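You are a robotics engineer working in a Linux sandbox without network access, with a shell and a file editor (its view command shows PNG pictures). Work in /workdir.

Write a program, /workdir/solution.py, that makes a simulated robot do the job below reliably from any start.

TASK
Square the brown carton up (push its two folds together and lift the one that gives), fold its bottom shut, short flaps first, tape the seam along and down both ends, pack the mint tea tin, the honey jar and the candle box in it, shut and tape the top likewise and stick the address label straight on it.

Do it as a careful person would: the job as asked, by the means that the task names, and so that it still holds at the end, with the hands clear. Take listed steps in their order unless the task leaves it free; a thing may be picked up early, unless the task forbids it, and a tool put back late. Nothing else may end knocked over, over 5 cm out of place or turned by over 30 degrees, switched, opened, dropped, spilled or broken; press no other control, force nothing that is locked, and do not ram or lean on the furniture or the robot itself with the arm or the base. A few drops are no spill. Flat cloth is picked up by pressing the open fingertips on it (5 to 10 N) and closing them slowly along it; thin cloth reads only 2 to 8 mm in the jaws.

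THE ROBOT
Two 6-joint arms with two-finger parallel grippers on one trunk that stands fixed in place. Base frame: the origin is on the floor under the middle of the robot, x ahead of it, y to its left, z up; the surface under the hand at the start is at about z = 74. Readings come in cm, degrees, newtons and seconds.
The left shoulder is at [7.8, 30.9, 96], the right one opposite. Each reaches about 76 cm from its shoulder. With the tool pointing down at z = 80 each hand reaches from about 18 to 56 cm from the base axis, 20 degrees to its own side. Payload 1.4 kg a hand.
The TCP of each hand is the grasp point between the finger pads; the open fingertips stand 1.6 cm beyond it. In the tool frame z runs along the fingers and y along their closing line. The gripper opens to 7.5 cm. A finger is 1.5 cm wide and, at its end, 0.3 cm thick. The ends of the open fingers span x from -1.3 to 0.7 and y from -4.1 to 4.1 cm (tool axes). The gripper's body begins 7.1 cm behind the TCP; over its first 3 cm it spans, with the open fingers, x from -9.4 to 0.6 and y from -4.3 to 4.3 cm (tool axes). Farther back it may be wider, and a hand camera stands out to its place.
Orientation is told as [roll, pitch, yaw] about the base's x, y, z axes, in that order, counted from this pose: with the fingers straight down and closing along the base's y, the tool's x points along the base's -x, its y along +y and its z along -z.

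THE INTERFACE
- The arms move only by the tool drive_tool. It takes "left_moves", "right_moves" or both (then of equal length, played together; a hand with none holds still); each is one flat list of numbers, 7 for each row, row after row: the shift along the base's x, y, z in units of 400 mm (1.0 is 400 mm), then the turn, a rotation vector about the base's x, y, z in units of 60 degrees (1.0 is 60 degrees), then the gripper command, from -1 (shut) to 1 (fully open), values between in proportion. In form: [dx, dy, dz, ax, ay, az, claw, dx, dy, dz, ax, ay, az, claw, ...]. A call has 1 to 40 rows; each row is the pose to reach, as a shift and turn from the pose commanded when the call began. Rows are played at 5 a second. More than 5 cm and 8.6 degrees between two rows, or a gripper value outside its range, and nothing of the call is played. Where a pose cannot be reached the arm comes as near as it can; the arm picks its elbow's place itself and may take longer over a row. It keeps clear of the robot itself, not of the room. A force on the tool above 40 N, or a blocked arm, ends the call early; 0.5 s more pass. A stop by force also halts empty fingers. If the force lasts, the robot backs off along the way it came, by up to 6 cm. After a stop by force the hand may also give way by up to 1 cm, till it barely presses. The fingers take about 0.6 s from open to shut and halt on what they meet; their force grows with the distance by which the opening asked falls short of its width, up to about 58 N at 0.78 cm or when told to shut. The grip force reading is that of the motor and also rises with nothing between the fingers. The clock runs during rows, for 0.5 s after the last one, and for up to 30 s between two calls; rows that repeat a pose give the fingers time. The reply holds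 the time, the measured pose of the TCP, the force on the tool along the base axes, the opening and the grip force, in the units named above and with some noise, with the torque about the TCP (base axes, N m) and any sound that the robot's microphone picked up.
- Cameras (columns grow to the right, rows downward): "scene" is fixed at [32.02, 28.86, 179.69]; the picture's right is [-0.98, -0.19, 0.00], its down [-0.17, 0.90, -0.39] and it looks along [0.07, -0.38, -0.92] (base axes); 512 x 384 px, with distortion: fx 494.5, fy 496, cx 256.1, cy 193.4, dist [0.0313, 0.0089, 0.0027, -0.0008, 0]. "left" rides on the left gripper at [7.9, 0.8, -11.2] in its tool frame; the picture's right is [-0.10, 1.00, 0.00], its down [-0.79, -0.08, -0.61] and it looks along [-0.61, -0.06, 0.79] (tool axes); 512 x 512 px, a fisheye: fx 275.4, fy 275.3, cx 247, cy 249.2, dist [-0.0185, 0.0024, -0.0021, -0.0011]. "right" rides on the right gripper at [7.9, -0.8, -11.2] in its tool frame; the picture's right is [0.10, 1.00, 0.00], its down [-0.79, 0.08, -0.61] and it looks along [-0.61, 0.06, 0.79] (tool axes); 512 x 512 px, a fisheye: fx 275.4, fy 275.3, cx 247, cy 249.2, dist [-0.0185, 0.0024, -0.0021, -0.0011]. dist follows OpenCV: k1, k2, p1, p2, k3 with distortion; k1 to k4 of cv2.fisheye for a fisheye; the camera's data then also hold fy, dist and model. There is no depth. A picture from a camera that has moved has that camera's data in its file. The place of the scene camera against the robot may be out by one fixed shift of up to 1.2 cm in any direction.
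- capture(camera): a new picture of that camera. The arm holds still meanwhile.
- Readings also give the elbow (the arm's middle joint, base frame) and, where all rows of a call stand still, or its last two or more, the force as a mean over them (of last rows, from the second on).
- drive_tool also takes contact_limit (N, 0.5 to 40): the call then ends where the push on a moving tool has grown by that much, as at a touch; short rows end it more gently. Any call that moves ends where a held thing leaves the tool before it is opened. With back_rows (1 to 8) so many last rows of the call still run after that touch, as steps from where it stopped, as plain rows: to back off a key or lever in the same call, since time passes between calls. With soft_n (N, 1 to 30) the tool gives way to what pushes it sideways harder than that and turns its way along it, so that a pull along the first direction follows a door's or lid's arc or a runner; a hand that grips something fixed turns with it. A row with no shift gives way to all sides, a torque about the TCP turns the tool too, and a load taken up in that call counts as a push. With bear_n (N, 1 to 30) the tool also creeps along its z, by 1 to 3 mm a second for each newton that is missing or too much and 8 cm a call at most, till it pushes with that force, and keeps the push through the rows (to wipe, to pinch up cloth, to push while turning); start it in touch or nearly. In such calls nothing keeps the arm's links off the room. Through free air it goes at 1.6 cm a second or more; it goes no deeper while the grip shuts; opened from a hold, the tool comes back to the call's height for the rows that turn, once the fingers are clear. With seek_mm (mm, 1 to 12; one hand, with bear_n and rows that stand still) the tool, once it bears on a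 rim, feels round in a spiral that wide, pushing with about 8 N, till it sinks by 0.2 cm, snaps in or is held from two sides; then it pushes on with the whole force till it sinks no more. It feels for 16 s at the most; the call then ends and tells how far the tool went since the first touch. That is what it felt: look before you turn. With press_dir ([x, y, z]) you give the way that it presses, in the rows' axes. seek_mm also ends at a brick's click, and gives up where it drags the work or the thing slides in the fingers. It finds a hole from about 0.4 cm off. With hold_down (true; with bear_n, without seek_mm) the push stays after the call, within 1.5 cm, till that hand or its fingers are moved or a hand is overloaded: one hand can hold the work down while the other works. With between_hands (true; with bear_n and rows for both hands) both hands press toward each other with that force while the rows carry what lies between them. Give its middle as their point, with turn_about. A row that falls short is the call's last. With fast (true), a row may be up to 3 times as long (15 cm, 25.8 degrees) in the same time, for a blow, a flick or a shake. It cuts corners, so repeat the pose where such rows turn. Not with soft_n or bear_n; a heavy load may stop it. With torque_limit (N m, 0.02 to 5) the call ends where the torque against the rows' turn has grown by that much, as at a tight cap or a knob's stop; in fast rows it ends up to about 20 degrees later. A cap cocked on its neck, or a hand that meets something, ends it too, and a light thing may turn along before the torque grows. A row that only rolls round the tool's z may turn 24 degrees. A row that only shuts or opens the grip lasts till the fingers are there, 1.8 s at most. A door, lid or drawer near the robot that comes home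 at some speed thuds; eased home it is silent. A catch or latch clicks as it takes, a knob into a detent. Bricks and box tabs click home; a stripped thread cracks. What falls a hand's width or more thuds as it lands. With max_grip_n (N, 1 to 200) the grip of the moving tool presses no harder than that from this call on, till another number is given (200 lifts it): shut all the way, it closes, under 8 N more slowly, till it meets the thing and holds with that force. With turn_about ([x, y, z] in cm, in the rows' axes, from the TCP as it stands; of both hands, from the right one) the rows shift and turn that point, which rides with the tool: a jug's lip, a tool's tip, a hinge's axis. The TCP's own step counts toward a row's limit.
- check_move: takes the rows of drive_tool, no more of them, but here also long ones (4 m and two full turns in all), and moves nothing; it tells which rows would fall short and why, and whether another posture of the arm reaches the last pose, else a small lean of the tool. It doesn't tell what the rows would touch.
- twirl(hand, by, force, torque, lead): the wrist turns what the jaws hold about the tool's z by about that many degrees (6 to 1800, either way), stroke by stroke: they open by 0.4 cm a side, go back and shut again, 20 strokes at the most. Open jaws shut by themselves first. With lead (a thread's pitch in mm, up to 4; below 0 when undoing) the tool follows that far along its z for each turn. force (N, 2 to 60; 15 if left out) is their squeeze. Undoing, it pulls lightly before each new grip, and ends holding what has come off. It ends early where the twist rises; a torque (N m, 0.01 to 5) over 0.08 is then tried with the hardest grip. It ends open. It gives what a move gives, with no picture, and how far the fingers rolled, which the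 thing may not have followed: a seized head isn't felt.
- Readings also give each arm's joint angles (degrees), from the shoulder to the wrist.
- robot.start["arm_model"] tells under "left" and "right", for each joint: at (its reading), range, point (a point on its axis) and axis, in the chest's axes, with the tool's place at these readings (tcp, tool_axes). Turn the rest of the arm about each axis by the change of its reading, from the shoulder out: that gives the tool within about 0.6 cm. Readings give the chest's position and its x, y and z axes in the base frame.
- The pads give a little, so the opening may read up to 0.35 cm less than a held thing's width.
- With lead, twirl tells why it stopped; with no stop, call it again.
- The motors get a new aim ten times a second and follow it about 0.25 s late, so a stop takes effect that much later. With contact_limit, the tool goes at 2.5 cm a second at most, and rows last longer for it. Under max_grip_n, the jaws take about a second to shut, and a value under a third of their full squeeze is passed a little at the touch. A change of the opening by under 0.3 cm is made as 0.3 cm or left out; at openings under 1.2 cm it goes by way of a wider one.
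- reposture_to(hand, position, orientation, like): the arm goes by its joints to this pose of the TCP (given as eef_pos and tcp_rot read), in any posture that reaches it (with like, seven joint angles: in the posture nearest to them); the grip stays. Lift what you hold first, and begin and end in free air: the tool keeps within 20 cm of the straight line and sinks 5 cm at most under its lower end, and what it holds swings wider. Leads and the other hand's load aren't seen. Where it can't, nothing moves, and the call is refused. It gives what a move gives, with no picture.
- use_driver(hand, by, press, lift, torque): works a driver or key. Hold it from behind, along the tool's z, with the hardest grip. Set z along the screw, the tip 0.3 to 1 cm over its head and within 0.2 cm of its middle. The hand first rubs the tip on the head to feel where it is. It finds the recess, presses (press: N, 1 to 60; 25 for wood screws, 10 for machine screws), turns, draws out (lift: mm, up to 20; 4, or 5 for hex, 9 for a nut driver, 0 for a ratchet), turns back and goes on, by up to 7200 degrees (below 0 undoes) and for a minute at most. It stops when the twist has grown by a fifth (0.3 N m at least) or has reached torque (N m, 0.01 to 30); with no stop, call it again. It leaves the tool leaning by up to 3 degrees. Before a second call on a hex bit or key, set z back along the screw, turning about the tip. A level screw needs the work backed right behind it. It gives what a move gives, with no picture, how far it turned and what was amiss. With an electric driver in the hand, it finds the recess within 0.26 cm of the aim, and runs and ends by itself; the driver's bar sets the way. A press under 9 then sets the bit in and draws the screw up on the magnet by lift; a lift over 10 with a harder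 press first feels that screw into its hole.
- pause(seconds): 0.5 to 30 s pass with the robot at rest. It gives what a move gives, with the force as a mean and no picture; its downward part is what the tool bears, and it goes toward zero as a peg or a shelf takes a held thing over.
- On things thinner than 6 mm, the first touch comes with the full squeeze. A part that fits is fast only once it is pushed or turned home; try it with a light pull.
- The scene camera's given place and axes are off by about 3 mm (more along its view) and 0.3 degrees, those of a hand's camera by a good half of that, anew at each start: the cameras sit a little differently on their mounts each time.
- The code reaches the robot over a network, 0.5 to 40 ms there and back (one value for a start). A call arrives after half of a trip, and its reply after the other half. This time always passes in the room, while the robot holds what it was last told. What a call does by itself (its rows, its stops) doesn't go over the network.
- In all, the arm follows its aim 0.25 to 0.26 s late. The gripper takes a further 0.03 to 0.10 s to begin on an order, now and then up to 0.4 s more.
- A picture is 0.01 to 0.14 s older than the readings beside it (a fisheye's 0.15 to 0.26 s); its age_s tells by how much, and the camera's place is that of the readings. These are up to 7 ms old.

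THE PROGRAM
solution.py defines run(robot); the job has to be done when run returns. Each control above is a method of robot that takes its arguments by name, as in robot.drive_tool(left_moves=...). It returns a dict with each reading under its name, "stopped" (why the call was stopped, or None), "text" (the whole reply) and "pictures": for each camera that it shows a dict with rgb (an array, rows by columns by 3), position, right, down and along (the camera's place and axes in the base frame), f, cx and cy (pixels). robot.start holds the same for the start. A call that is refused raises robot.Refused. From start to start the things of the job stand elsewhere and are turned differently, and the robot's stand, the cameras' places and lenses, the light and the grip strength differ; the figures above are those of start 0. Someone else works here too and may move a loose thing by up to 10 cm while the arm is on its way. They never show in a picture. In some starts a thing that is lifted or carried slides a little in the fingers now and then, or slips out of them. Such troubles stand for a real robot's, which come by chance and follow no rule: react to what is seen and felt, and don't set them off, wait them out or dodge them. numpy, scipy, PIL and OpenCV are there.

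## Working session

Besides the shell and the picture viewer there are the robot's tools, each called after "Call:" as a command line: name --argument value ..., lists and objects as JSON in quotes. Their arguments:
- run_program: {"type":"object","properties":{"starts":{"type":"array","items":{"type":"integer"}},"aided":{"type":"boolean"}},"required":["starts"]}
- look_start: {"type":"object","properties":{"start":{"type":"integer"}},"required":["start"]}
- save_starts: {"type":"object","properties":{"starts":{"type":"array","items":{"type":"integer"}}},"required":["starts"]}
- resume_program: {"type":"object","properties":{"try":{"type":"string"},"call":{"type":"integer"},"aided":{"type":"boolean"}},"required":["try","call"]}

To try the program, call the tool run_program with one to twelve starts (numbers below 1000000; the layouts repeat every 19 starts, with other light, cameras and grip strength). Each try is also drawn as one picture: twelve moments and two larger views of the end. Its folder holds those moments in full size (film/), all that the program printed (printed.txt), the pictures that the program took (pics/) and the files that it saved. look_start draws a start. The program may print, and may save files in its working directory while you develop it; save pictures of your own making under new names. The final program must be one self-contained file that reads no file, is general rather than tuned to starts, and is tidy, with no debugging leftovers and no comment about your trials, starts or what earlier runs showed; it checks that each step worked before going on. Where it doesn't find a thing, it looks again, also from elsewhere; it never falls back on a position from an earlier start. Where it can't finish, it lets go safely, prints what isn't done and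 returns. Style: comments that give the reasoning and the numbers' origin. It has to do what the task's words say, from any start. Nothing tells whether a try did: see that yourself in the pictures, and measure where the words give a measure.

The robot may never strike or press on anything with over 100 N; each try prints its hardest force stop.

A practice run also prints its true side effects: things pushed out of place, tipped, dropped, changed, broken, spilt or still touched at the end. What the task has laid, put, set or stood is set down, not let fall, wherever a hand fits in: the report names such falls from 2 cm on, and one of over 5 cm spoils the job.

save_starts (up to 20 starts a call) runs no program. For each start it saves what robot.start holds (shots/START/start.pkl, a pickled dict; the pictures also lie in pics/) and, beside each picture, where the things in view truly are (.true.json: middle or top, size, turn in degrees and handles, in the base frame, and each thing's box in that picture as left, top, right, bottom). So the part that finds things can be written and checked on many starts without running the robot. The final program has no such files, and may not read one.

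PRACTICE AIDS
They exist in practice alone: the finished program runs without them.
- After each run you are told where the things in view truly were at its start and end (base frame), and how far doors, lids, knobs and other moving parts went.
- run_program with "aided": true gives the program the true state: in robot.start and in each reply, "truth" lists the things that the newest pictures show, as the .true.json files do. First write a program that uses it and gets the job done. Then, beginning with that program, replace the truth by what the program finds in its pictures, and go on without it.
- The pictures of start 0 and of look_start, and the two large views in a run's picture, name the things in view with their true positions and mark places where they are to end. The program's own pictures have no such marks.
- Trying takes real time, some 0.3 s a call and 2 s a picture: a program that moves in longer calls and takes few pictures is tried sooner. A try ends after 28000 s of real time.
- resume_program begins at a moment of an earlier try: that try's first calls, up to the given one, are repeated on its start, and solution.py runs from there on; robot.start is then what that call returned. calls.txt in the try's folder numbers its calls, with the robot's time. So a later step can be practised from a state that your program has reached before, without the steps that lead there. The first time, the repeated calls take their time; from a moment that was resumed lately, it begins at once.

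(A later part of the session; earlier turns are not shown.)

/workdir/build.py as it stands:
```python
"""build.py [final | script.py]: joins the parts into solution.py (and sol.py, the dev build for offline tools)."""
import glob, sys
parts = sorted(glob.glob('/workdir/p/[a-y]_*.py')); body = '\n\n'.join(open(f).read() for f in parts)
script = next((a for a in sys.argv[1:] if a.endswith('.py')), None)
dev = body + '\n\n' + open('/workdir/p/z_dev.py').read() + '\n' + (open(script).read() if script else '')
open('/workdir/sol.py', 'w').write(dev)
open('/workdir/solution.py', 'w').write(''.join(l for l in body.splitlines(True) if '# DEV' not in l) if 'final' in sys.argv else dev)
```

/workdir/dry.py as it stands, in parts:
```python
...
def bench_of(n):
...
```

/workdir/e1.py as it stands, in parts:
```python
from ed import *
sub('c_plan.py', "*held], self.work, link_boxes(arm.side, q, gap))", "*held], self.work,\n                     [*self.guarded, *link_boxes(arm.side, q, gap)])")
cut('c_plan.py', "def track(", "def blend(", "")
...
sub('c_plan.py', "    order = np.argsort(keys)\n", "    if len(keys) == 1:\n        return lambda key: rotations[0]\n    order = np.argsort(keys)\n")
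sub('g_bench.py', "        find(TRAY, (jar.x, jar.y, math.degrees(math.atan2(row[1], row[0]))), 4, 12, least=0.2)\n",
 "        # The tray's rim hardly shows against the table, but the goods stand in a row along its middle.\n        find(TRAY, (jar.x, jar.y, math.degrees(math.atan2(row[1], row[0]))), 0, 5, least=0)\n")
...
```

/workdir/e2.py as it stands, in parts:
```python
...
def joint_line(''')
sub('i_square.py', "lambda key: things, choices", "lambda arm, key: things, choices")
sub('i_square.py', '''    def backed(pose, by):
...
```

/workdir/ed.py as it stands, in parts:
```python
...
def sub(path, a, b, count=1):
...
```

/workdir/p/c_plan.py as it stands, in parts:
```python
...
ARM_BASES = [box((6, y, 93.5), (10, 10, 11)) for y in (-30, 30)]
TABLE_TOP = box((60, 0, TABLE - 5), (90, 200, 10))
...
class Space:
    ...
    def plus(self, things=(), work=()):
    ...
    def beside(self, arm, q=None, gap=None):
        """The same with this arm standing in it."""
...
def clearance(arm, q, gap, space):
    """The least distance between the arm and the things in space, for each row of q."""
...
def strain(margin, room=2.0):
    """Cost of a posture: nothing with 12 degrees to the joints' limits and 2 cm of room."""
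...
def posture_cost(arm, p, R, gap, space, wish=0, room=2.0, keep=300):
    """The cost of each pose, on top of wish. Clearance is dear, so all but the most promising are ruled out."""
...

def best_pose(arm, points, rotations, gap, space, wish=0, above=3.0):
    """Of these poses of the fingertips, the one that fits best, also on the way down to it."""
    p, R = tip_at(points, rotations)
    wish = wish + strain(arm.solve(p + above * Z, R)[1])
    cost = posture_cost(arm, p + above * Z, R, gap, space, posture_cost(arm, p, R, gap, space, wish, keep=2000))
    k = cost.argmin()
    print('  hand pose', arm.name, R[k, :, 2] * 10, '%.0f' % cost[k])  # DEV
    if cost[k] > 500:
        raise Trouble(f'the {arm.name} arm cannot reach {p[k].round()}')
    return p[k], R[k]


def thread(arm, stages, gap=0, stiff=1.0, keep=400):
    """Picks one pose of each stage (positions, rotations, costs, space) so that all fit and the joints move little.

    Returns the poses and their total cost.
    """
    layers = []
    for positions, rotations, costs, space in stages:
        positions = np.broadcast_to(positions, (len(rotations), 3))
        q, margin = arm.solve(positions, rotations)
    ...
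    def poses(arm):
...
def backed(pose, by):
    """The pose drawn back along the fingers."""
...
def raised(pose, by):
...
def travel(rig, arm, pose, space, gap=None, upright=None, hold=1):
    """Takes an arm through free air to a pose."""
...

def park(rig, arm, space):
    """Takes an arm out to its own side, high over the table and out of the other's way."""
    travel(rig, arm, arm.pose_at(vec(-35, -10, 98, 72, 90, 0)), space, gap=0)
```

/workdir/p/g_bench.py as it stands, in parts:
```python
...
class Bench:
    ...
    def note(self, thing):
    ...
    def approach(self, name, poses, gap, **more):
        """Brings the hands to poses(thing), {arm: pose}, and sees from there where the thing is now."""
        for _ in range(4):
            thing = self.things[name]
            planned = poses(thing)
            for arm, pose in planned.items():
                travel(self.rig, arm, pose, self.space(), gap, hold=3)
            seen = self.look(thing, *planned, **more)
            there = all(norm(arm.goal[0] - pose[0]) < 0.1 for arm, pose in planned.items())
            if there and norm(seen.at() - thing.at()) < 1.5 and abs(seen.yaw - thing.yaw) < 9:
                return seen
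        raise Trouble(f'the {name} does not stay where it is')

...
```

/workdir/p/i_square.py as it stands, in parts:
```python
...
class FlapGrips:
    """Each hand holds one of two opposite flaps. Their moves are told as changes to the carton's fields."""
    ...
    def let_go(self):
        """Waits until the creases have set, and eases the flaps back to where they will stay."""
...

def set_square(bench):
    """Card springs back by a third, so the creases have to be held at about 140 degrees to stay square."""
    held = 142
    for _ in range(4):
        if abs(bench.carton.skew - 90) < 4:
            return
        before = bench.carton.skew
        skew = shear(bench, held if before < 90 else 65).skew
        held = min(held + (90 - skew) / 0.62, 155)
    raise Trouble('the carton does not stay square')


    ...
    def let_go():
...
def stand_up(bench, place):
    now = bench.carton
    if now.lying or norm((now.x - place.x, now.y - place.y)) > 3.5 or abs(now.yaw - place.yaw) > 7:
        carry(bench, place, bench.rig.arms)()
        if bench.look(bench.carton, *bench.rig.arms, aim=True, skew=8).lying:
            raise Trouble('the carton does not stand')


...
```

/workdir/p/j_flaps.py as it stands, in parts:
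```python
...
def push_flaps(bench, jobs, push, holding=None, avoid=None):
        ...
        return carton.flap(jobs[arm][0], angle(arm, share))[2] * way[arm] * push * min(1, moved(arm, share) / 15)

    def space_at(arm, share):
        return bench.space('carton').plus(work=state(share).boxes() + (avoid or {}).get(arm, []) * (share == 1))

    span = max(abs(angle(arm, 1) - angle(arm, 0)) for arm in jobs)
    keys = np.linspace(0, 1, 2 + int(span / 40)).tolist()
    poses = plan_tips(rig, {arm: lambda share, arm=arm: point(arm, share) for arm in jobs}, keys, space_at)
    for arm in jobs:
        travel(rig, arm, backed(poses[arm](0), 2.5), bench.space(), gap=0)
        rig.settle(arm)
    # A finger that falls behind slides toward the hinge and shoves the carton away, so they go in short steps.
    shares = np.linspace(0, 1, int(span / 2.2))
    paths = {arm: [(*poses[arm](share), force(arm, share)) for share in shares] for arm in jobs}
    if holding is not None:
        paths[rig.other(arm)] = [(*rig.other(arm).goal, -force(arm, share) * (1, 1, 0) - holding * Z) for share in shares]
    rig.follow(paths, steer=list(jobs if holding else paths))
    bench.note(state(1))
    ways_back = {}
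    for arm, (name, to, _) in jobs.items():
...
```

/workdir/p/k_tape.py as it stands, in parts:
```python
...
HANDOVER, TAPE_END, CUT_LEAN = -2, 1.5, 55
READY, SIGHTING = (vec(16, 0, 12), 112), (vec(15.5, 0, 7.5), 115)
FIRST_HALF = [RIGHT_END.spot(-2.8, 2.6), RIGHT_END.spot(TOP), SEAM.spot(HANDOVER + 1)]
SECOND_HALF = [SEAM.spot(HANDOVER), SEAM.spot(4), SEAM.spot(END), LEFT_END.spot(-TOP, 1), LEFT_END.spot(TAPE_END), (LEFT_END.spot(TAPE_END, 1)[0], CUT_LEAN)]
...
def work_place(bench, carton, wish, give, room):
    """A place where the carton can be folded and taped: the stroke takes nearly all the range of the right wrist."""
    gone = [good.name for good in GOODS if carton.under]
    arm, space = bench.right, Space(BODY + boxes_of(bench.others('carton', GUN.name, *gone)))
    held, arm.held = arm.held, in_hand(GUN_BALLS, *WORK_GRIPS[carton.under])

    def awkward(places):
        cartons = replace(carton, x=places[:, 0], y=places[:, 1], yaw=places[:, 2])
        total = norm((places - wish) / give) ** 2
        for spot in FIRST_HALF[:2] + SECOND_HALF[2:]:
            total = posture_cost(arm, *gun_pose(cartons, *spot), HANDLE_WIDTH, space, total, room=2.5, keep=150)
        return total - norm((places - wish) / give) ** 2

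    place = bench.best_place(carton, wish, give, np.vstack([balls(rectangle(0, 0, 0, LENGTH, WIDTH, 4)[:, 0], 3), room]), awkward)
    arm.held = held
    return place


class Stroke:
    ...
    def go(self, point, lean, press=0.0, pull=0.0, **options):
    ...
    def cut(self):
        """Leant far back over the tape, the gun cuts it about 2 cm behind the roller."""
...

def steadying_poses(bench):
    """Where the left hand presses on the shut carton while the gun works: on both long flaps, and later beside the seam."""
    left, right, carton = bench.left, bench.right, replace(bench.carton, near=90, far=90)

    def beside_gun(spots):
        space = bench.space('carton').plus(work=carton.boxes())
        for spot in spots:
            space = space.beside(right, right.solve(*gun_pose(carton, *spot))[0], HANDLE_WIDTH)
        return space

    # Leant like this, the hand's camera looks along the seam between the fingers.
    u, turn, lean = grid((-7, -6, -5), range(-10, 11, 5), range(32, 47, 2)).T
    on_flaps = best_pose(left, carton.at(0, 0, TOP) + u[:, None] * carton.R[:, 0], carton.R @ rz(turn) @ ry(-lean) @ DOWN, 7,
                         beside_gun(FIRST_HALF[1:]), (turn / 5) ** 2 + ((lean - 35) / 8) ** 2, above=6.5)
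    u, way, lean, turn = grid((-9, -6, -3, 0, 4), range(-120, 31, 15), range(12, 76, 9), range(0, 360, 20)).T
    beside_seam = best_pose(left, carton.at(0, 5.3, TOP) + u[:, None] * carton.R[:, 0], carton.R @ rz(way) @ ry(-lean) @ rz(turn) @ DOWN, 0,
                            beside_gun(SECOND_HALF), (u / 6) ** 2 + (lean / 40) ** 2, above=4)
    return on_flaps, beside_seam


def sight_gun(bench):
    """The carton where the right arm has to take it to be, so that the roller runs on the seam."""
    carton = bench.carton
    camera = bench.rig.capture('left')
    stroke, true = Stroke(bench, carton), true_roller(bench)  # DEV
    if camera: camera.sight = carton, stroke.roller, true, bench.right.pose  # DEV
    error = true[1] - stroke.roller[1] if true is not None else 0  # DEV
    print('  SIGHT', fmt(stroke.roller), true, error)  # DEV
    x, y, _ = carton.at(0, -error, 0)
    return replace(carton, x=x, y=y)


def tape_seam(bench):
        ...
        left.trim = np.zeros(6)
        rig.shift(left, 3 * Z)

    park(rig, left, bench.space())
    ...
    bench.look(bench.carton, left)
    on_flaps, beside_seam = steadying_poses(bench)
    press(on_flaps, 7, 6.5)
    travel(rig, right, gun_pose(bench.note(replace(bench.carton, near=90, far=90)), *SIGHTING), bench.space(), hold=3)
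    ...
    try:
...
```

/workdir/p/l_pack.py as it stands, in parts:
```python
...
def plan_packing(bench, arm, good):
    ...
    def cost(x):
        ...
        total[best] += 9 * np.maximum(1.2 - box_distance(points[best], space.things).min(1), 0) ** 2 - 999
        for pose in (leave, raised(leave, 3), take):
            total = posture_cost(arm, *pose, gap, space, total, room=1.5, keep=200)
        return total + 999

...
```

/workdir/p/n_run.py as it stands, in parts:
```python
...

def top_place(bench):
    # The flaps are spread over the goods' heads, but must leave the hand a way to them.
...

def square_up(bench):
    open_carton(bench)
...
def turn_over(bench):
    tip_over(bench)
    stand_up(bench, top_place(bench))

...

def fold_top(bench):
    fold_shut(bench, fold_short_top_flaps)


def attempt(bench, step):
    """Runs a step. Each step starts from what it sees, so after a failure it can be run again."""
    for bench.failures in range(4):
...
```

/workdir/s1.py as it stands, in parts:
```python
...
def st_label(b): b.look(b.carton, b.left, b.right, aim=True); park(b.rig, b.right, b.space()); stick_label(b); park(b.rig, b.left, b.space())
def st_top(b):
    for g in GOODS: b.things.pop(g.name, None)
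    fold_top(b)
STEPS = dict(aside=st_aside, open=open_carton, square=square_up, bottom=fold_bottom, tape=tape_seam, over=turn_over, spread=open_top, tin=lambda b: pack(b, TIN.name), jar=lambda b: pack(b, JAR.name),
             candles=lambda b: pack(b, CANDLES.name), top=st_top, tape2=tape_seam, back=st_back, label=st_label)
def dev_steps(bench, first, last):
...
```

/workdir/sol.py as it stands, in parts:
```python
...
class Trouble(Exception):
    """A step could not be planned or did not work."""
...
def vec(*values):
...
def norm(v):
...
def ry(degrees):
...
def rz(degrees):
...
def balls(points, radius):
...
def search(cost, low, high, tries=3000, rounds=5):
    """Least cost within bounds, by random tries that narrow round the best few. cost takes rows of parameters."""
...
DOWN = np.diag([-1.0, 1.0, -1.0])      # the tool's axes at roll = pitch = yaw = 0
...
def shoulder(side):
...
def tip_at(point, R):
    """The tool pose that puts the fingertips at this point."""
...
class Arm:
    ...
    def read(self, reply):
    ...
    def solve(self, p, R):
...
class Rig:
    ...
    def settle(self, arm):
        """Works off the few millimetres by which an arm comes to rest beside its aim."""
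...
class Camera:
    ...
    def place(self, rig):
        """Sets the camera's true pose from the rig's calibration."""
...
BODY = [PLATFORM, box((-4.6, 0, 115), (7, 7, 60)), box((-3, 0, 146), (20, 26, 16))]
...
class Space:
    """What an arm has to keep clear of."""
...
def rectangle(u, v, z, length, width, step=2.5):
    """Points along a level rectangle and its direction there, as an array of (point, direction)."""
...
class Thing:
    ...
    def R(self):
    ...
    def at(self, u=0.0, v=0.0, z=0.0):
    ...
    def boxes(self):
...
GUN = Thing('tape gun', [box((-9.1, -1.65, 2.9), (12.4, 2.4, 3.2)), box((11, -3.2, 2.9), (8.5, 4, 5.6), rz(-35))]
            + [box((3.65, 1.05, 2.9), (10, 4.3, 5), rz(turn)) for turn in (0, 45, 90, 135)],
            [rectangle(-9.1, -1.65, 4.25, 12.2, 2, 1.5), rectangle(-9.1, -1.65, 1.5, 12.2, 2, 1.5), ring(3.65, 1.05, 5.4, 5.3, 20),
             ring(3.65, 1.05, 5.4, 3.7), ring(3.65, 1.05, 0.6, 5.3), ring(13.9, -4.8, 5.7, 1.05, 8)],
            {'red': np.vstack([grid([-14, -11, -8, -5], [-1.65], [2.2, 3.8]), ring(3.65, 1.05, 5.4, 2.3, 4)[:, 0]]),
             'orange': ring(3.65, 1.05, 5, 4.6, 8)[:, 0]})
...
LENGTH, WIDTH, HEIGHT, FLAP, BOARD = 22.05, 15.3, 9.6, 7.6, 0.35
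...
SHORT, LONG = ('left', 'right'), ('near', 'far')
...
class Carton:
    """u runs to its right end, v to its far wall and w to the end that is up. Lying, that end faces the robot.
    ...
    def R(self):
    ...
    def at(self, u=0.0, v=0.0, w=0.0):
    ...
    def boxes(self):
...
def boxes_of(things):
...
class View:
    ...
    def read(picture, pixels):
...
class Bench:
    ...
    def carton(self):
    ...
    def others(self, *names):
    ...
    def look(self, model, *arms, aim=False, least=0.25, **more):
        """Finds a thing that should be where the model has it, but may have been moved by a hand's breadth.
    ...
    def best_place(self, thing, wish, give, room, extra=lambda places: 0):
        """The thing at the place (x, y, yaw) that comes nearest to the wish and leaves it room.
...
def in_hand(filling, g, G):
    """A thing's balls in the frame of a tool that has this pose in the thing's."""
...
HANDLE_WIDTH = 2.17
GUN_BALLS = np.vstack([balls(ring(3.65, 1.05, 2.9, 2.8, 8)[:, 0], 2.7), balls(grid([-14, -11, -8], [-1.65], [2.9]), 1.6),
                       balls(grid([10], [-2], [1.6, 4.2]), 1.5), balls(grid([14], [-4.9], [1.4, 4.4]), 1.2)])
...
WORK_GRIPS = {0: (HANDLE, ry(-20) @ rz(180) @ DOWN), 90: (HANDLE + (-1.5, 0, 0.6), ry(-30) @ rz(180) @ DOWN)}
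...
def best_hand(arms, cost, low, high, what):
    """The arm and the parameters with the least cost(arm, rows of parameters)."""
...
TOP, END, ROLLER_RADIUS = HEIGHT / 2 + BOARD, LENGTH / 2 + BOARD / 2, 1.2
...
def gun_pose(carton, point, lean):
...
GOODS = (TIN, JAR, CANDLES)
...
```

```bash
cd /workdir && python3 -c "
from ed import *
sub('h_gun.py', 'HANDLE + (-1.5, 0, 0.6), ry(-30)', 'HANDLE + (-2, 0, 0.6), ry(-32)')" && python3 build.py s1.py && (OMP_NUM_THREADS=1 timeout 560 python3 t2.py 1 3 4 6 7 8 9 10 > a.txt 2>&1 & OMP_NUM_THREADS=1 timeout 560 python3 t2.py 11 12 13 14 15 16 17 18 > b.txt 2>&1; wait); cat a.txt b.txt | sed -E 's/^([0-9]+) [0-9]+s.*open\|/\1/' | cut -c1-330
```

```text
1 @37,-19,-59(3) 14 7 4 9 2 squa| @37,-19,-60(3) 4 2/2 bott| 0 4 tape| 2 @37,-16,-60(12) 5 over| 5 15 4 15 1/1 spre| 1 tin| 7 jar| 13 cand| 2/3 top| 0 69 tape| back| 10 2036 1 labe|
3 @38,-21,-56(0) 9 8 6 11 4 squa| @38,-21,-56(0) 4 2/2 bott| 0 2 tape| 2 @38,-16,-55(2) 3 over| 5 5 4 5 1/1 spre| 25 tin| 14 jar| 19 cand| 2/3 top| 0 13 tape| back| 1 2002 1 labe|
4 @38,-21,-55(0) 18 10 0 9 1 squa| @38,-21,-56(0) 5 2/2 bott| 0 2 tape| 1 @39,-19,-56(29) 3 over| 6 2 6 2 1/1 spre| 3 tin| 23 jar| 117   !! RETRY the left hand cannot set the candle box into the carton ['<lambda>', 'pack', 'pick_up', 'approach', 'hover', 'grip', 'plan_packing'] 115   !! RETRY the left hand cannot set the candle 
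6 @38,-20,-56(0) 12 8 2 9 2 squa| @38,-20,-55(0) 5 2/2 bott| 0 2 tape| 2 @38,-16,-57(6) 3 over| 5 2 5 3 1/1 spre| 1 tin| 12 jar| 19 cand| 2/3 top| 0 21 tape| back| 30 1177 1 labe|
7 @37,-20,-58(18) 27 8 6 10 2 squa| @38,-23,-58(18) 6 3/2 bott| 0 3 tape| 1 @37,-20,-60(17) 3 over| 17 13 18 13 1/1 spre| 2 tin| 16 jar| 128   !! RETRY the left hand cannot set the candle box into the carton ['<lambda>', 'pack', 'pick_up', 'approach', 'hover', 'grip', 'plan_packing'] 106   !! RETRY the left hand cannot set the c
8 @35,-22,-58(4) 15 10 1 9 1 squa| @35,-22,-57(4) 5 2/2 bott| 0 2 tape| 1 @38,-18,-56(2) 4 over| 7 3 6 3 1/1 spre| 3 tin| 25 jar| 112   !! RETRY the left hand cannot set the candle box into the carton ['<lambda>', 'pack', 'pick_up', 'approach', 'hover', 'grip', 'plan_packing'] 107   !! RETRY the left hand cannot set the candle b
9 @36,-21,-61(14) 15 8 5 9 3 squa| @36,-24,-59(14) 6 14/2 bott| 0 2 tape| 1 @35,-16,-62(11) 4 over| 4 50 4 50 1/1 spre| 5 tin| 6 jar| 10 cand| 2/4 top| 0 122 tape| back| 12 2059 1 labe|
10 @38,-21,-56(0) 11 8 2 9 1 squa| @38,-21,-56(0) 6 2/2 bott| 0 2 tape| 1 @39,-16,-56(16) 2 over| 5 4 5 4 1/1 spre| 6 tin| 17 jar| 57 cand| 2/3 top| 0 18 tape| back| 0 7 1 labe|
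11 @36,-25,-59(5) 13 14 7 15 4 squa| @36,-25,-59(4) 9 2/2 bott|   !! RETRY the right arm cannot reach [ 51. -48. 115.] ['tape_seam', 'travel']   !! RETRY the right arm cannot reach [ 51. -48. 115.] ['tape_seam', 'travel']   !! RETRY the right arm cannot reach [ 51. -48. 115.] ['tape_seam', 'travel']   !! RETRY the right arm cann
12 @38,-20,-55(0) 13 9 1 8 1 squa| @38,-21,-55(0) 6 2/2 bott|   !! RETRY the right arm cannot reach [ 53. -43. 115.] ['tape_seam', 'travel']   !! RETRY the right arm cannot reach [ 53. -43. 115.] ['tape_seam', 'travel']   !! RETRY the right arm cannot reach [ 53. -43. 115.] ['tape_seam', 'travel']   !! RETRY the right arm cannot
13 @38,-21,-56(0) 14 8 10 10 5 squa| @38,-21,-56(0) 4 2/2 bott| 0 2 tape| 2 @39,-16,-56(0) 4 over| 4 5 4 5 1/1 spre| 1 tin| 10 jar| 14 cand| 2/3 top| 0 31 tape| back| 1 2001 1 labe|
14 @36,-21,-55(11) 17 8 3 9 3 squa| @36,-21,-55(11) 4 2/2 bott|   !! RETRY the right arm cannot reach [ 52. -43. 115.] ['tape_seam', 'travel']   !! RETRY the right arm cannot reach [ 52. -43. 115.] ['tape_seam', 'travel']   !! RETRY the right arm cannot reach [ 52. -43. 115.] ['tape_seam', 'travel']   !! RETRY the right arm cann
15 @38,-22,-56(0) 15 8 9 11 5 squa| @38,-22,-55(0) 4 2/2 bott|   !! RETRY the right arm cannot reach [ 53. -44. 115.] ['tape_seam', 'travel']   !! RETRY the right arm cannot reach [ 53. -44. 115.] ['tape_seam', 'travel']   !! RETRY the right arm cannot reach [ 53. -44. 115.] ['tape_seam', 'travel']   !! RETRY the right arm canno
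16 @37,-21,-54(9) 12 7 9 9 4 squa| @37,-20,-54(9) 4 2/2 bott|   !! RETRY the right arm cannot reach [ 54. -42. 115.] ['tape_seam', 'travel']   !! RETRY the right arm cannot reach [ 54. -42. 115.] ['tape_seam', 'travel']   !! RETRY the right arm cannot reach [ 54. -42. 115.] ['tape_seam', 'travel']   !! RETRY the right arm cannot
17 @40,-21,-57(4) 13 10 1 11 1 squa| @40,-20,-57(4) 8 2/1 bott| 0 4 tape| 2 @40,-15,-56(17) 3 over| 5 3 5 3 1/1 spre| 1 tin| 16 jar| 31 cand| 2/3 top| 0 43 tape| back| 0 7 1 labe|
18 @38,-20,-61(4) 13 10 5 14 2 squa| @38,-24,-59(4) 9 4/2 bott|   !! RETRY the right arm cannot reach [ 52. -47. 115.] ['tape_seam', 'travel']   !! RETRY the right arm cannot reach [ 52. -47. 115.] ['tape_seam', 'travel']   !! RETRY the right arm cannot reach [ 52. -47. 115.] ['tape_seam', 'travel']   !! RETRY the right arm cann
```

```bash
cd /workdir && cat > e.py <<'EOF'
from ed import *
sub('k_tape.py', "READY, SIGHTING = (vec(16, 0, 12), 112), (vec(15.5, 0, 7.5), 115)", "READY, SIGHTING = (vec(15.5, 0, 10.5), 102), (vec(15.5, 0, 7.5), 110)")
sub('k_tape.py', "for spot in FIRST_HALF[:2] + SECOND_HALF[2:]:", "for spot in [READY, *FIRST_HALF[:2], *SECOND_HALF[2:]]:")
sub('k_tape.py', '''    gone = [good.name for good in GOODS if carton.under]
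    arm, space = bench.right, Space(BODY + boxes_of(bench.others('carton', GUN.name, *gone)))
''', '''    arm, space = bench.right, Space(BODY + boxes_of(bench.others('carton', GUN.name)))
''')
cut('n_run.py', 'def top_place', 'def square_up', '''def packing_place(bench):
    # The left hand can reach straight down only near its shoulder. The flaps are spread, but must leave it a way to the goods.
    room = [rectangle(0, 0, 0, LENGTH, WIDTH, 4), rectangle(0, 0, 8, LENGTH + 6, WIDTH + 6, 4)]
    return bench.best_place(Carton(0, 0, 0, under=90), (37, -11, -76), (2, 2, 8), balls(np.vstack(room)[:, 0], 3))


def top_place(bench):
    room = rectangle(0, 0, 15, LENGTH + 8, WIDTH + 8, 4)[:, 0]
    return work_place(bench, Carton(0, 0, 0, under=90), (39, -16, -55), (1, 2, 2), balls(room, 4))


''')
sub('n_run.py', "stand_up(bench, top_place(bench))", "stand_up(bench, packing_place(bench))")
sub('n_run.py', '''def fold_top(bench):
''', '''def fold_top(bench):
    for good in GOODS:
        bench.things.pop(good.name, None)
    if max(bench.carton.near, bench.carton.far) < 25:
        slide(bench, top_place(bench))
''')
sub('i_square.py', '''def set_square(bench):''', '''def stands_at(carton, place):
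    return not carton.lying and norm((carton.x - place.x, carton.y - place.y)) < 2.5 and abs(carton.yaw - place.yaw) < 5


def slide(bench, place):
    """Takes the carton by both long flaps and slides it over the table to this place."""
    if not stands_at(bench.carton, place):
        there = dict(x=place.x, y=place.y, yaw=place.yaw, near=-20, far=-20)
        grips = FlapGrips(bench, LONG, there, there)
        grips.go(there, hold=6, steer=bench.rig.arms)
        grips.let_go()
        if not stands_at(bench.look(bench.carton, *bench.rig.arms, aim=True), place):
            raise Trouble('the carton has not come to its place')


def set_square(bench):''')
sub('i_square.py', '''    now = bench.carton
    if now.lying or norm((now.x - place.x, now.y - place.y)) > 3.5 or abs(now.yaw - place.yaw) > 7:
''', '''    if not stands_at(bench.carton, place):
''')
s = open('s1.py').read()
s = s.replace('''def st_top(b):
    for g in GOODS: b.things.pop(g.name, None)
    fold_top(b)
''', '').replace('top=st_top', 'top=fold_top')
open('s1.py', 'w').write(s)
EOF
python3 e.py && python3 build.py s1.py && cat > dd.sh <<'EOF'
#!/bin/bash
# dd.sh "A starts" "B starts": dry runs on two cores
(OMP_NUM_THREADS=1 timeout 570 python3 t2.py $1 > a.txt 2>&1 & OMP_NUM_THREADS=1 timeout 570 python3 t2.py $2 > b.txt 2>&1; wait); cat a.txt b.txt | sed -E "s/^([0-9]+) [0-9]+s.*${3:-open}\|/\1/; s/(!! RETRY[^!]*).*/\1/" | cut -c1-260
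EOF
chmod +x dd.sh; ./dd.sh "1 3 4 7 8 9 10 0" "11 12 13 14 15 16 17 18" bott
```

```text
1 0 4 tape| 2 @33,-13,-66(6) 5 over| 4 155 4 112 1/1 spre| 1 tin| 2 jar| 9   !! RETRY there is no room for the left arm ['<lambda>', 'pack', 'pick_up', 'approach', 'travel', 'find_path'] 6   
3 0 2 tape| 2 @38,-15,-76(7) 3 over| 23 33 23 32   !! RETRY there is no room for the left arm ['open_top', 'spread_flaps', 'bend_until', 'push_flaps', 'travel', 'find_path'] 1/1 spre| 14 tin| 5 jar| 15 cand| @39,-16,-55(2) 12 0 12 0 2/2 top| 0 13 tape| back| 1
4 0 2 tape| 1 @37,-17,-81(12) 2 over| 2006 60 2006 60   !! RETRY the left arm cannot reach [ 47. -14.  88.] ['open_top', 'spread_flaps', 'go', 'follow'] 2007 60 2006 61   
7 0 2 tape| 1 @34,-15,-52(17) 2 over| 2 27 2 27 1/1 spre| 1 tin| 3 jar| 11 cand| @37,-16,-59(32) 3 0 4 0 2/2 top| 0 68 tape| back| 42 2032   !! RETRY there is no room for the left arm ['st_label', 'stick_label', 'approach', 'travel', 'find_path'] 48 2037   
8 0 2 tape| 1 @36,-16,-87(10) 3 over| 2033 50 2025 50   !! RETRY the left arm cannot reach [45. -9. 89.] ['open_top', 'spread_flaps', 'go', 'follow'] 2027 50 2028 51   
9 0 2 tape| 1 @35,-13,-72(2) 4 over| 6 88 6 86 1/1 spre| 14 tin| 2 jar| 10 cand| @37,-15,-59(57) 6 0 6 0 2/2 top| 0 87 tape| back| 10 2072 1 labe|
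10 0 2 tape| 1 @37,-15,-81(6) 3 over| 2006 66 2007 66   !! RETRY the left arm cannot reach [ 47. -13.  88.] ['open_top', 'spread_flaps', 'go', 'follow'] 2006 67 2006 68   
0 0 2 tape| 2 @36,-16,-80(7) 2 over| 1019 75 1019 77   !! RETRY the left arm cannot reach [47. -9. 86.] ['open_top', 'spread_flaps', 'go', 'follow'] 1018 76 1017 76   
11 0 2 tape| 0 @37,-11,-76(0) 2 over| 8 56 9 56   !! RETRY there is no room for the left arm ['open_top', 'spread_flaps', 'bend_until', 'push_flaps', 'travel', 'find_path'] 1/1 spre| 1 tin| 2 jar| 17 cand| @39,-15,-57(6) 8 0 8 0 2/2 top| 0 35 tape| back| 5 543
12 0 2 tape| 2 @36,-11,-76(0) 3 over| 11 37 10 38 1/1 spre| 1 tin| 2 jar| 12 cand| @39,-16,-55(0) 9 0 9 0 2/2 top| 0 6 tape| back| 2 2002 1 labe|
13 0 2 tape| 2 @37,-11,-75(0) 3 over| 7 39 7 39   !! RETRY there is no room for the left arm ['open_top', 'spread_flaps', 'bend_until', 'push_flaps', 'travel', 'find_path'] 1/1 spre| 1 tin| 1 jar| 9 cand| @39,-16,-55(0) 7 0 7 0 1/2 top| 0 23 tape| back| 1 2001
14 0 2 tape| 1 @36,-14,-74(3) 2 over| 8 50 8 49   !! RETRY there is no room for the left arm ['open_top', 'spread_flaps', 'bend_until', 'push_flaps', 'travel', 'find_path'] 1/1 spre| 25 tin| 2 jar| 13 cand| @36,-16,-59(12) 8 0 10 0 2/2 top| 0 38 tape| back| 4 
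15 0 2 tape| 1 @38,-18,-82(17) 2 over| 2006 27 2006 27   !! RETRY the left arm cannot reach [ 48. -15.  87.] ['open_top', 'spread_flaps', 'go', 'follow'] 2007 28 2006 27   
16 0 2 tape| 2 @36,-11,-76(0) 2 over| 23 41 20 40 1/1 spre| 1 tin| 2 jar| 10 cand| @38,-18,-57(9) 8 0 8 0 1/2 top| 0 4 tape| back| 16 2061 1 labe|
17 0 4 tape| 2 @38,-12,-81(2) 2 over| 2006 37 2006 37   !! RETRY the left arm cannot reach [48. -9. 87.] ['open_top', 'spread_flaps', 'go', 'follow'] 2006 36 2006 37   
18 0 4 tape| 1 @36,-10,-75(0) 2 over| 8 43 8 43 1/1 spre| 1 tin| 2 jar| 13   !! RETRY there is no room for the left arm ['<lambda>', 'pack', 'pick_up', 'approach', 'travel', 'find_path'] 8 cand| @40,-14,-57(10) 8 0 8 0 2/2 top| 0 219 tape| back| 2 2015 1 labe|
```

```bash
cd /workdir && cat > e.py <<'EOF'
from ed import *
sub('n_run.py', '''    return bench.best_place(Carton(0, 0, 0, under=90), (37, -11, -76), (2, 2, 8), balls(np.vstack(room)[:, 0], 3))
''', '''    return bench.best_place(Carton(0, 0, 0, under=90), (37, -13, -56), (1.5, 2, 4), balls(np.vstack(room)[:, 0], 3),
                            lambda places: 2 * np.maximum(norm(places[:, :2] - ARM_BASES[1][0][:2]) - 54, 0) ** 2)
''')
sub('c_plan.py', '''def park(rig, arm, space):''', '''def bring(rig, poses, space, gap, hold=1):
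    """Takes each arm in {arm: pose} there. If the second still stands in the way of the first, it goes aside."""
    first, *others = poses
    for other in others:
        if clearance(first, first.solve(*poses[first])[0], gap, Space([]).beside(other)) < 4:
            park(rig, other, space)
    for arm, pose in poses.items():
        travel(rig, arm, pose, space, gap, hold=hold)


def park(rig, arm, space):''')
sub('g_bench.py', '''            for arm, pose in planned.items():
                travel(self.rig, arm, pose, self.space(), gap, hold=3)
''', '''            bring(self.rig, planned, self.space(), gap, hold=3)
''')
sub('j_flaps.py', '''    for arm in jobs:
        travel(rig, arm, backed(poses[arm](0), 2.5), bench.space(), gap=0)
        rig.settle(arm)
''', '''    bring(rig, {arm: backed(poses[arm](0), 2.5) for arm in jobs}, bench.space(), 0)
    for arm in jobs:
        rig.settle(arm)
''')
sub('l_pack.py', '''        for pose in (leave, raised(leave, 3), take):
            total = posture_cost(arm, *pose, gap, space, total, room=1.5, keep=200)
''', '''        for pose, wider in (leave, 0), (raised(leave, 3), 0), (take, 1), (raised(take, 7.5), 1):
            total = posture_cost(arm, *pose, gap + wider, space, total, room=1.5, keep=200)
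''')
EOF
python3 e.py && python3 build.py s1.py && cat > q5.py <<'EOF'
from dry import *
for n in (18,9,7,14,13,5):
  b=bench_of(n); L,R=b.left,b.right
  for g in GOODS: b.things.pop(g.name)
  b.things.pop(GUN.name)
  c=replace(top_place(b),near=90,far=90,left=90,right=90); b.note(c); R.held=in_hand(GUN_BALLS,*WORK_GRIPS[90])
  base=b.space('carton').plus(work=c.boxes()); sp=base
  for s in SECOND_HALF: sp=sp.beside(R,R.solve(*gun_pose(c,*s))[0],2.2)
  def pose(x): return tip_at(c.at(0,0,TOP)+x[:,:2]@c.R.T[:2], c.R@rz(x[:,2])@ry(-x[:,3])@rz(x[:,4])@DOWN)
  x,least=search(lambda x: posture_cost(L,*pose(x),0,sp,(x[:,3]/40)**2,keep=800),(-10,5,-150,0,-180),(10,6.5,40,78,180),2500,4)
  q,m=L.solve(*pose(x[None])); print(n,x,'%.0f'%least,'m%.0f'%m[0],'base %.1f'%clearance(L,q,0,base)[0],end=' | ')
  for s in SECOND_HALF:
    e=Space([]).beside(R,R.solve(*gun_pose(c,*s))[0],2.2); print('%.1f/%.1f'%(clearance(L,q,0,Space(e.things))[0],clearance(L,q,0,Space([TABLE_TOP],(),e.guarded))[0]),end=' ')
  print(L.shift,R.shift,L.offsets,R.offsets)
EOF
python3 q5.py; cat p/m_label.py
```

```text
  place carton 40.6 -14.2 -57.8 cost 9.8
18 [-10.    6.5 -25.6  65.9  13. ] 70 m37 base 3.6 | 11.3/5.8 5.7/5.8 1.7/0.8 0.3/-0.7 1.8/-0.7 1.8/1.6 [0.4 0.2 0.2] [ 3.4 -0.1 -1.1] [ 0.1  0.1 -0.6  1.8  0.2 -2.7] [-0.1  0.2 -1.  10.5 -2.1 -1.8]
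  place carton 37.1 -15.3 -59.3 cost 61.5
9 [-10.    6.5 -34.1  72.3  69.8] 20 m24 base 1.5 | 11.3/8.2 5.9/8.2 3.3/2.1 2.4/0.6 3.5/1.2 3.5/4.9 [0.9 0.3 0.7] [ 0.8 -0.4  0.1] [-0.2  0.6  0.4 -0.6 -1.6  1.4] [-0.2  0.  -0.5  1.4 -0.6  4.9]
  place carton 37.2 -16.9 -59.2 cost 33.3
7 [ -9.9   6.5 -35.4  68.6  64.6] 7 m27 base 1.4 | 11.2/8.8 5.8/8.8 3.4/2.6 2.4/1.4 3.6/1.7 3.6/5.2 [ 0.2 -0.4  0.2] [ 1.  -0.5 -0. ] [-0.3  0.6 -0.3  1.7 -1.  -1.2] [ 0.1  0.4 -0.4  4.2 -0.5  1.1]
  place carton 37.1 -16.8 -59.4 cost 12.2
14 [-10.    6.5 -47.5  57.3 107.1] 2 m29 base 2.3 | 11.3/8.1 5.9/8.1 3.4/2.6 3.1/1.8 3.6/1.9 3.5/3.3 [0.5 0.3 0.6] [-1.1  0.4  0.4] [ 0.9  0.2  0.3  0.4  1.7 -0.7] [-0.8  0.1 -0.5 -1.2 -1.5  0.6]
  place carton 39.5 -16.0 -55.8 cost 0.4
13 [ -9.8   6.5 -56.   36.8 180. ] 1 m15 base 2.2 | 10.8/9.5 4.0/3.2 2.0/2.8 3.8/1.9 3.8/1.9 3.7/4.6 [2.1 0.3 0.4] [ 0.5 -0.2 -0.1] [ 0.5  0.4  0.1  3.5 -0.7 -0.9] [-0.2  0.3 -1.   1.9  0.   2.4]
  place carton 39.1 -15.8 -55.3 cost 1.6
5 [-10.    6.1 -42.6  45.1  83.1] 1 m46 base 3.6 | 10.8/9.9 5.6/8.9 2.9/2.7 2.1/2.0 3.6/2.2 3.3/2.2 [-1.2  1.6 -0.1] [-0.5  0.2  0.7] [ 0.4 -0.1 -1.5 -3.  -1.8 -2.2] [-0.3 -0.   0.2 -2.7 -1.3  0.2]
# ---------------------------------------------------------------- the label

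LABEL_LENGTH, LABEL_HEIGHT = 11.4, 7.5


def label_pose(point, yaw, pitch, x):
    """The fingertips at this point, one above and one under a label that runs along yaw. x: turn in its plane, and a half turn."""
    return tip_at(point, rz(yaw) @ ry(pitch) @ rz(x[..., 0]) @ rx(180 * (x[..., 1] > 0)) @ frame(X, Y))


def stick_label(bench):
    """Peels the label off by its free end, rolls it onto the top from the far end on, and presses it down."""
    rig, carton, plan = bench.rig, bench.carton, []
    top, reach = HEIGHT / 2 + BOARD, LABEL_LENGTH - 1.4

    def laying(yaw, angle, x):
        """The label hangs about 12 degrees below the fingers' line. It lies on the near flap, as the leaflet shows it."""
        end = carton.at(0, -2.8, top) + rz(yaw) @ X * LABEL_LENGTH / 2
        return label_pose(end + rz(yaw) @ ry(angle) @ X * -reach, yaw, 36, x)

    def taking(label, x, back=0, up=0):
        return label_pose(label.at(1.2 - LABEL_LENGTH / 2 - back, 0, LABEL_HEIGHT + up), label.yaw, x[..., 2], x)

    def hover(label):
        options = []
        for arm, yaw in ((bench.left, carton.yaw), (bench.right, carton.yaw + 180)):
            space = bench.space(LABEL.name, 'carton').plus(work=label.boxes() + carton.boxes()).beside(rig.other(arm))

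            def cost(x):
                total = (x[:, 0] / 25) ** 2 + ((x[:, 2] - 12) / 8) ** 2 + 3 * (arm is bench.right)
                for pose in (taking(label, x), taking(label, x, 4), taking(label, x, 10, 6), laying(yaw, 48, x), laying(yaw, 9, x)):
                    total = posture_cost(arm, *pose, 1.5, space, total, room=1, keep=100)
                return total

            x, least = search(cost, (-45, -1, 8), (45, 1, 32), 400, 2)
            cost(x[None]); print('  label', arm.name, x, '%.0f' % least)  # DEV
            options.append((least, arm, yaw, x))
        plan[:] = least, arm, yaw, x = min(options, key=lambda option: option[0])
        if least > 100:
            raise Trouble('no hand can bring the label to the carton')
        return {arm: taking(label, x, 4)}

    label = bench.approach(LABEL.name, hover, gap=2.2)
    _, arm, yaw, x = plan
    rig.move(arm, taking(label, x, 3.5))
    rig.settle(arm)
    rig.move(arm, taking(label, x), step=0.6, steer=[arm])
    rig.jaws(arm, 0, max_grip_n=15)
    rig.move(arm, taking(label, x, 3, 1.5), taking(label, x, 10, 6))
    # The label's far end, hanging down.
    p, R = laying(yaw, 48, x)
    arm.held = balls((carton.at(0, -2.8, top) + grid([LABEL_LENGTH / 2], [-3, 3], [0]) @ rz(-yaw) - p) @ R, 1)
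    travel(rig, arm, raised((p, R), 4), bench.space())
    rig.settle(arm)
    rig.move(arm, *[laying(yaw, angle, x) for angle in np.linspace(48, 4.5, 12)], step=0.7)
    arm.let_go()
    rig.jaws(arm, 1.2)
    for back, up in ((1.5, 0.3), (2.5, 0.5), (3, 4)):
        rig.shift(arm, rz(yaw) @ vec(-back, 0, up))
    # The open fingers press on both its halves at once.
    across = carton.R @ np.array([ry(lean) @ rz(flip) @ DOWN for lean, flip in grid(range(-50, 51, 5), (0, 180))])
    space = bench.space('carton').plus(work=carton.boxes())
    spots = np.linspace(4.4, -4.4, 5) * (1 if yaw == carton.yaw else -1)
    pose = plan_tips(rig, {arm: lambda u: carton.at(u, -2.8, top)}, spots[::4], lambda *_: space, {arm: lambda _: across}, 3.5)[arm]
    travel(rig, arm, raised(pose(spots[0]), 3), bench.space(), gap=3.5)
    for u in spots:
        rig.move(arm, raised(pose(u), 1.5), pose(u), *[(*pose(u), -Z * push) for push in (5, 10, 10, 10, 10, 3)], raised(pose(u), 1.5))
    rig.shift(arm, 4 * Z)
```

```bash
cd /workdir && cat > e.py <<'EOF'
from ed import *
cut('k_tape.py', 'def steadying_poses', 'def sight_gun', '''def steadying_pose(bench, spots, gap, above, low, high, wish):
    """A pose in which the left hand can press on the shut carton while the gun passes these spots.

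    low, high and wish: its u and v, the way that it leans, how far, and its turn about the fingers.
    """
    left, right, carton = bench.left, bench.right, replace(bench.carton, near=90, far=90)
    space = bench.space('carton').plus(work=carton.boxes())
    for spot in spots:
        space = space.beside(right, right.solve(*gun_pose(carton, *spot))[0], HANDLE_WIDTH)

    def pose(x):
        return tip_at(carton.at(0, 0, TOP) + x[..., :2] @ carton.R.T[:2], carton.R @ rz(x[..., 2]) @ ry(-x[..., 3]) @ rz(x[..., 4]) @ DOWN)

    def cost(arm, x):
        total = 4 * norm((x - wish) / np.subtract(high, low)) ** 2 + strain(arm.solve(*raised(pose(x), above))[1])
        return posture_cost(arm, *pose(x), gap, space, total, keep=700)

    return pose(best_hand([left], cost, low, high, 'hold the carton for the tape gun')[1])


''')
sub('k_tape.py', '''    on_flaps, beside_seam = steadying_poses(bench)
''', '''    # First the open hand presses on both long flaps, leant so that its camera looks along the seam between the fingers.
    on_flaps = steadying_pose(bench, FIRST_HALF[1:], 7, 6.5, (-7, -0.1, -10, 32, -1), (-5, 0.1, 10, 46, 1), (-6, 0, 0, 36, 0))
    beside_seam = steadying_pose(bench, SECOND_HALF, 0, 4, (-9, 5.2, -120, 10, -180), (4, 6, 30, 75, 180), (-5, 5.5, -45, 30, 0))
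''')
cut('c_plan.py', 'def best_pose', 'def thread', '')
EOF
python3 e.py && grep -n best_pose p/*.py; python3 build.py s1.py && ./dd.sh "1 3 4 7 8 9 10 0" "11 12 13 14 15 16 17 18" bott
```

```text
1 0 1 tape| 2 @36,-13,-54(0) 5 over| 3 11 3 11 1/1 spre| 1 tin| 5 jar| 34 cand| @37,-14,-59(17) 3 0 3 0 2/2 top| 0 58 tape| back| 11 2018 1 labe|
3 0 0 tape| 2 @36,-16,-57(12) 3 over| 4 10 4 10 1/1 spre| 23 tin| 6 jar| 13 cand| @39,-16,-55(2) 4 0 4 0 2/2 top| 0 1 tape| back| 1 2002 1 labe|
4 0 0 tape| 1 @34,-18,-61(30) 3 over| 5 47 5 44 1/1 spre| 2 tin| 12 jar| 69 cand| @39,-18,-55(27) 5 0 5 0 2/2 top| 0 1 tape| back| 0 2001 2 labe|
7 0 1 tape| 2 @34,-15,-50(7) 3 over| 2 19 2 19 1/1 spre| 1 tin| 4 jar| 5 cand| @37,-16,-58(38) 3 0 3 0 2/2 top| 0 12 tape| back| 34 2038 1 labe|
8 0 0 tape| 1 @35,-15,-55(3) 4 over| 4 13 4 12 1/1 spre| 1 tin| 11 jar| 58 cand| @39,-15,-55(0) 4 0 5 0 2/2 top| 0 2 tape| back| 12 2011 1 labe|
9 0 0 tape| 1 @36,-13,-55(0) 4 over| 3 15 3 13 1/1 spre| 28 tin| 2 jar| 5 cand| @37,-15,-59(57) 2/3 top| 0 17 tape| back| 17 2045 1 labe|
10 0 0 tape| 1 @36,-16,-56(6) 2 over| 4 11 4 9 1/1 spre| 18 tin| 12 jar| 39 cand| @39,-16,-55(16) 4 0 4 0 2/2 top| 0 1 tape| back| 0 6 1 labe|
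0 0 0 tape| 2 @36,-16,-58(11) 2 over| 4 11 3 12 1/1 spre| 1 tin| 5 jar| 96 cand| @38,-16,-55(6) 4 0 4 0 2/2 top| 0 1 tape| back| 4 2002 1 labe|
11 0 1 tape| 0 @37,-13,-56(0) 2 over| 3 6 3 7 1/1 spre| 1 tin| 3 jar| 10 cand| @39,-15,-57(6) 5 0 4 0 2/2 top| 0 4 tape| back| 5 618 1 labe|
12 0 0 tape| 2 @37,-13,-56(0) 3 over| 4 5 4 5 1/1 spre| 1 tin| 4 jar| 8 cand| @39,-16,-55(0) 4 0 4 0 2/2 top| 0 1 tape| back| 2 2003 1 labe|
13 0 0 tape| 2 @37,-13,-55(0) 3 over| 3 7 3 7 1/1 spre| 1 tin| 3 jar| 6 cand| @39,-15,-55(0) 3 0 3 0 2/2 top| 0 2 tape| back| 1 2001 1 labe|
14 0 0 tape| 1 @37,-14,-57(1) 2 over| 4 4 4 4 1/1 spre| 30 tin| 3 jar| 8 cand| @37,-16,-59(12) 4 0 4 0 2/2 top| 0 5 tape| back| 4 2026 1 labe|
15 0 0 tape| 1 @33,-16,-44(34) 2 over| 1 9 1 9 1/1 spre| 32 tin| 5 jar| 7 cand| @39,-18,-55(6) 4 0 4 0 1/2 top| 0 1 tape| back| 2 2001 1 labe|
16 0 0 tape| 1 @37,-13,-56(0) 2 over| 3 3 3 3 1/1 spre| 1 tin| 2 jar| 9 cand| @38,-18,-57(9) 4 0 4 0 1/2 top| 0 1 tape| back| 10 2088 1 labe|
17 0 1 tape| 2 @38,-13,-56(6) 2 over| 4 5 4 4 1/1 spre| 1 tin| 5 jar| 7 cand| @40,-15,-55(18) 4 0 4 0 2/2 top| 0 1 tape| back| 0 10 1 labe|
18 0 1 tape| 1 @37,-13,-56(0) 2 over| 3 24 3 20 1/1 spre| 1 tin| 2 jar| 15 cand| @40,-14,-57(10) 4 0 4 0 2/2 top| 0 83 tape| back| 2 2023 1 labe|
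```

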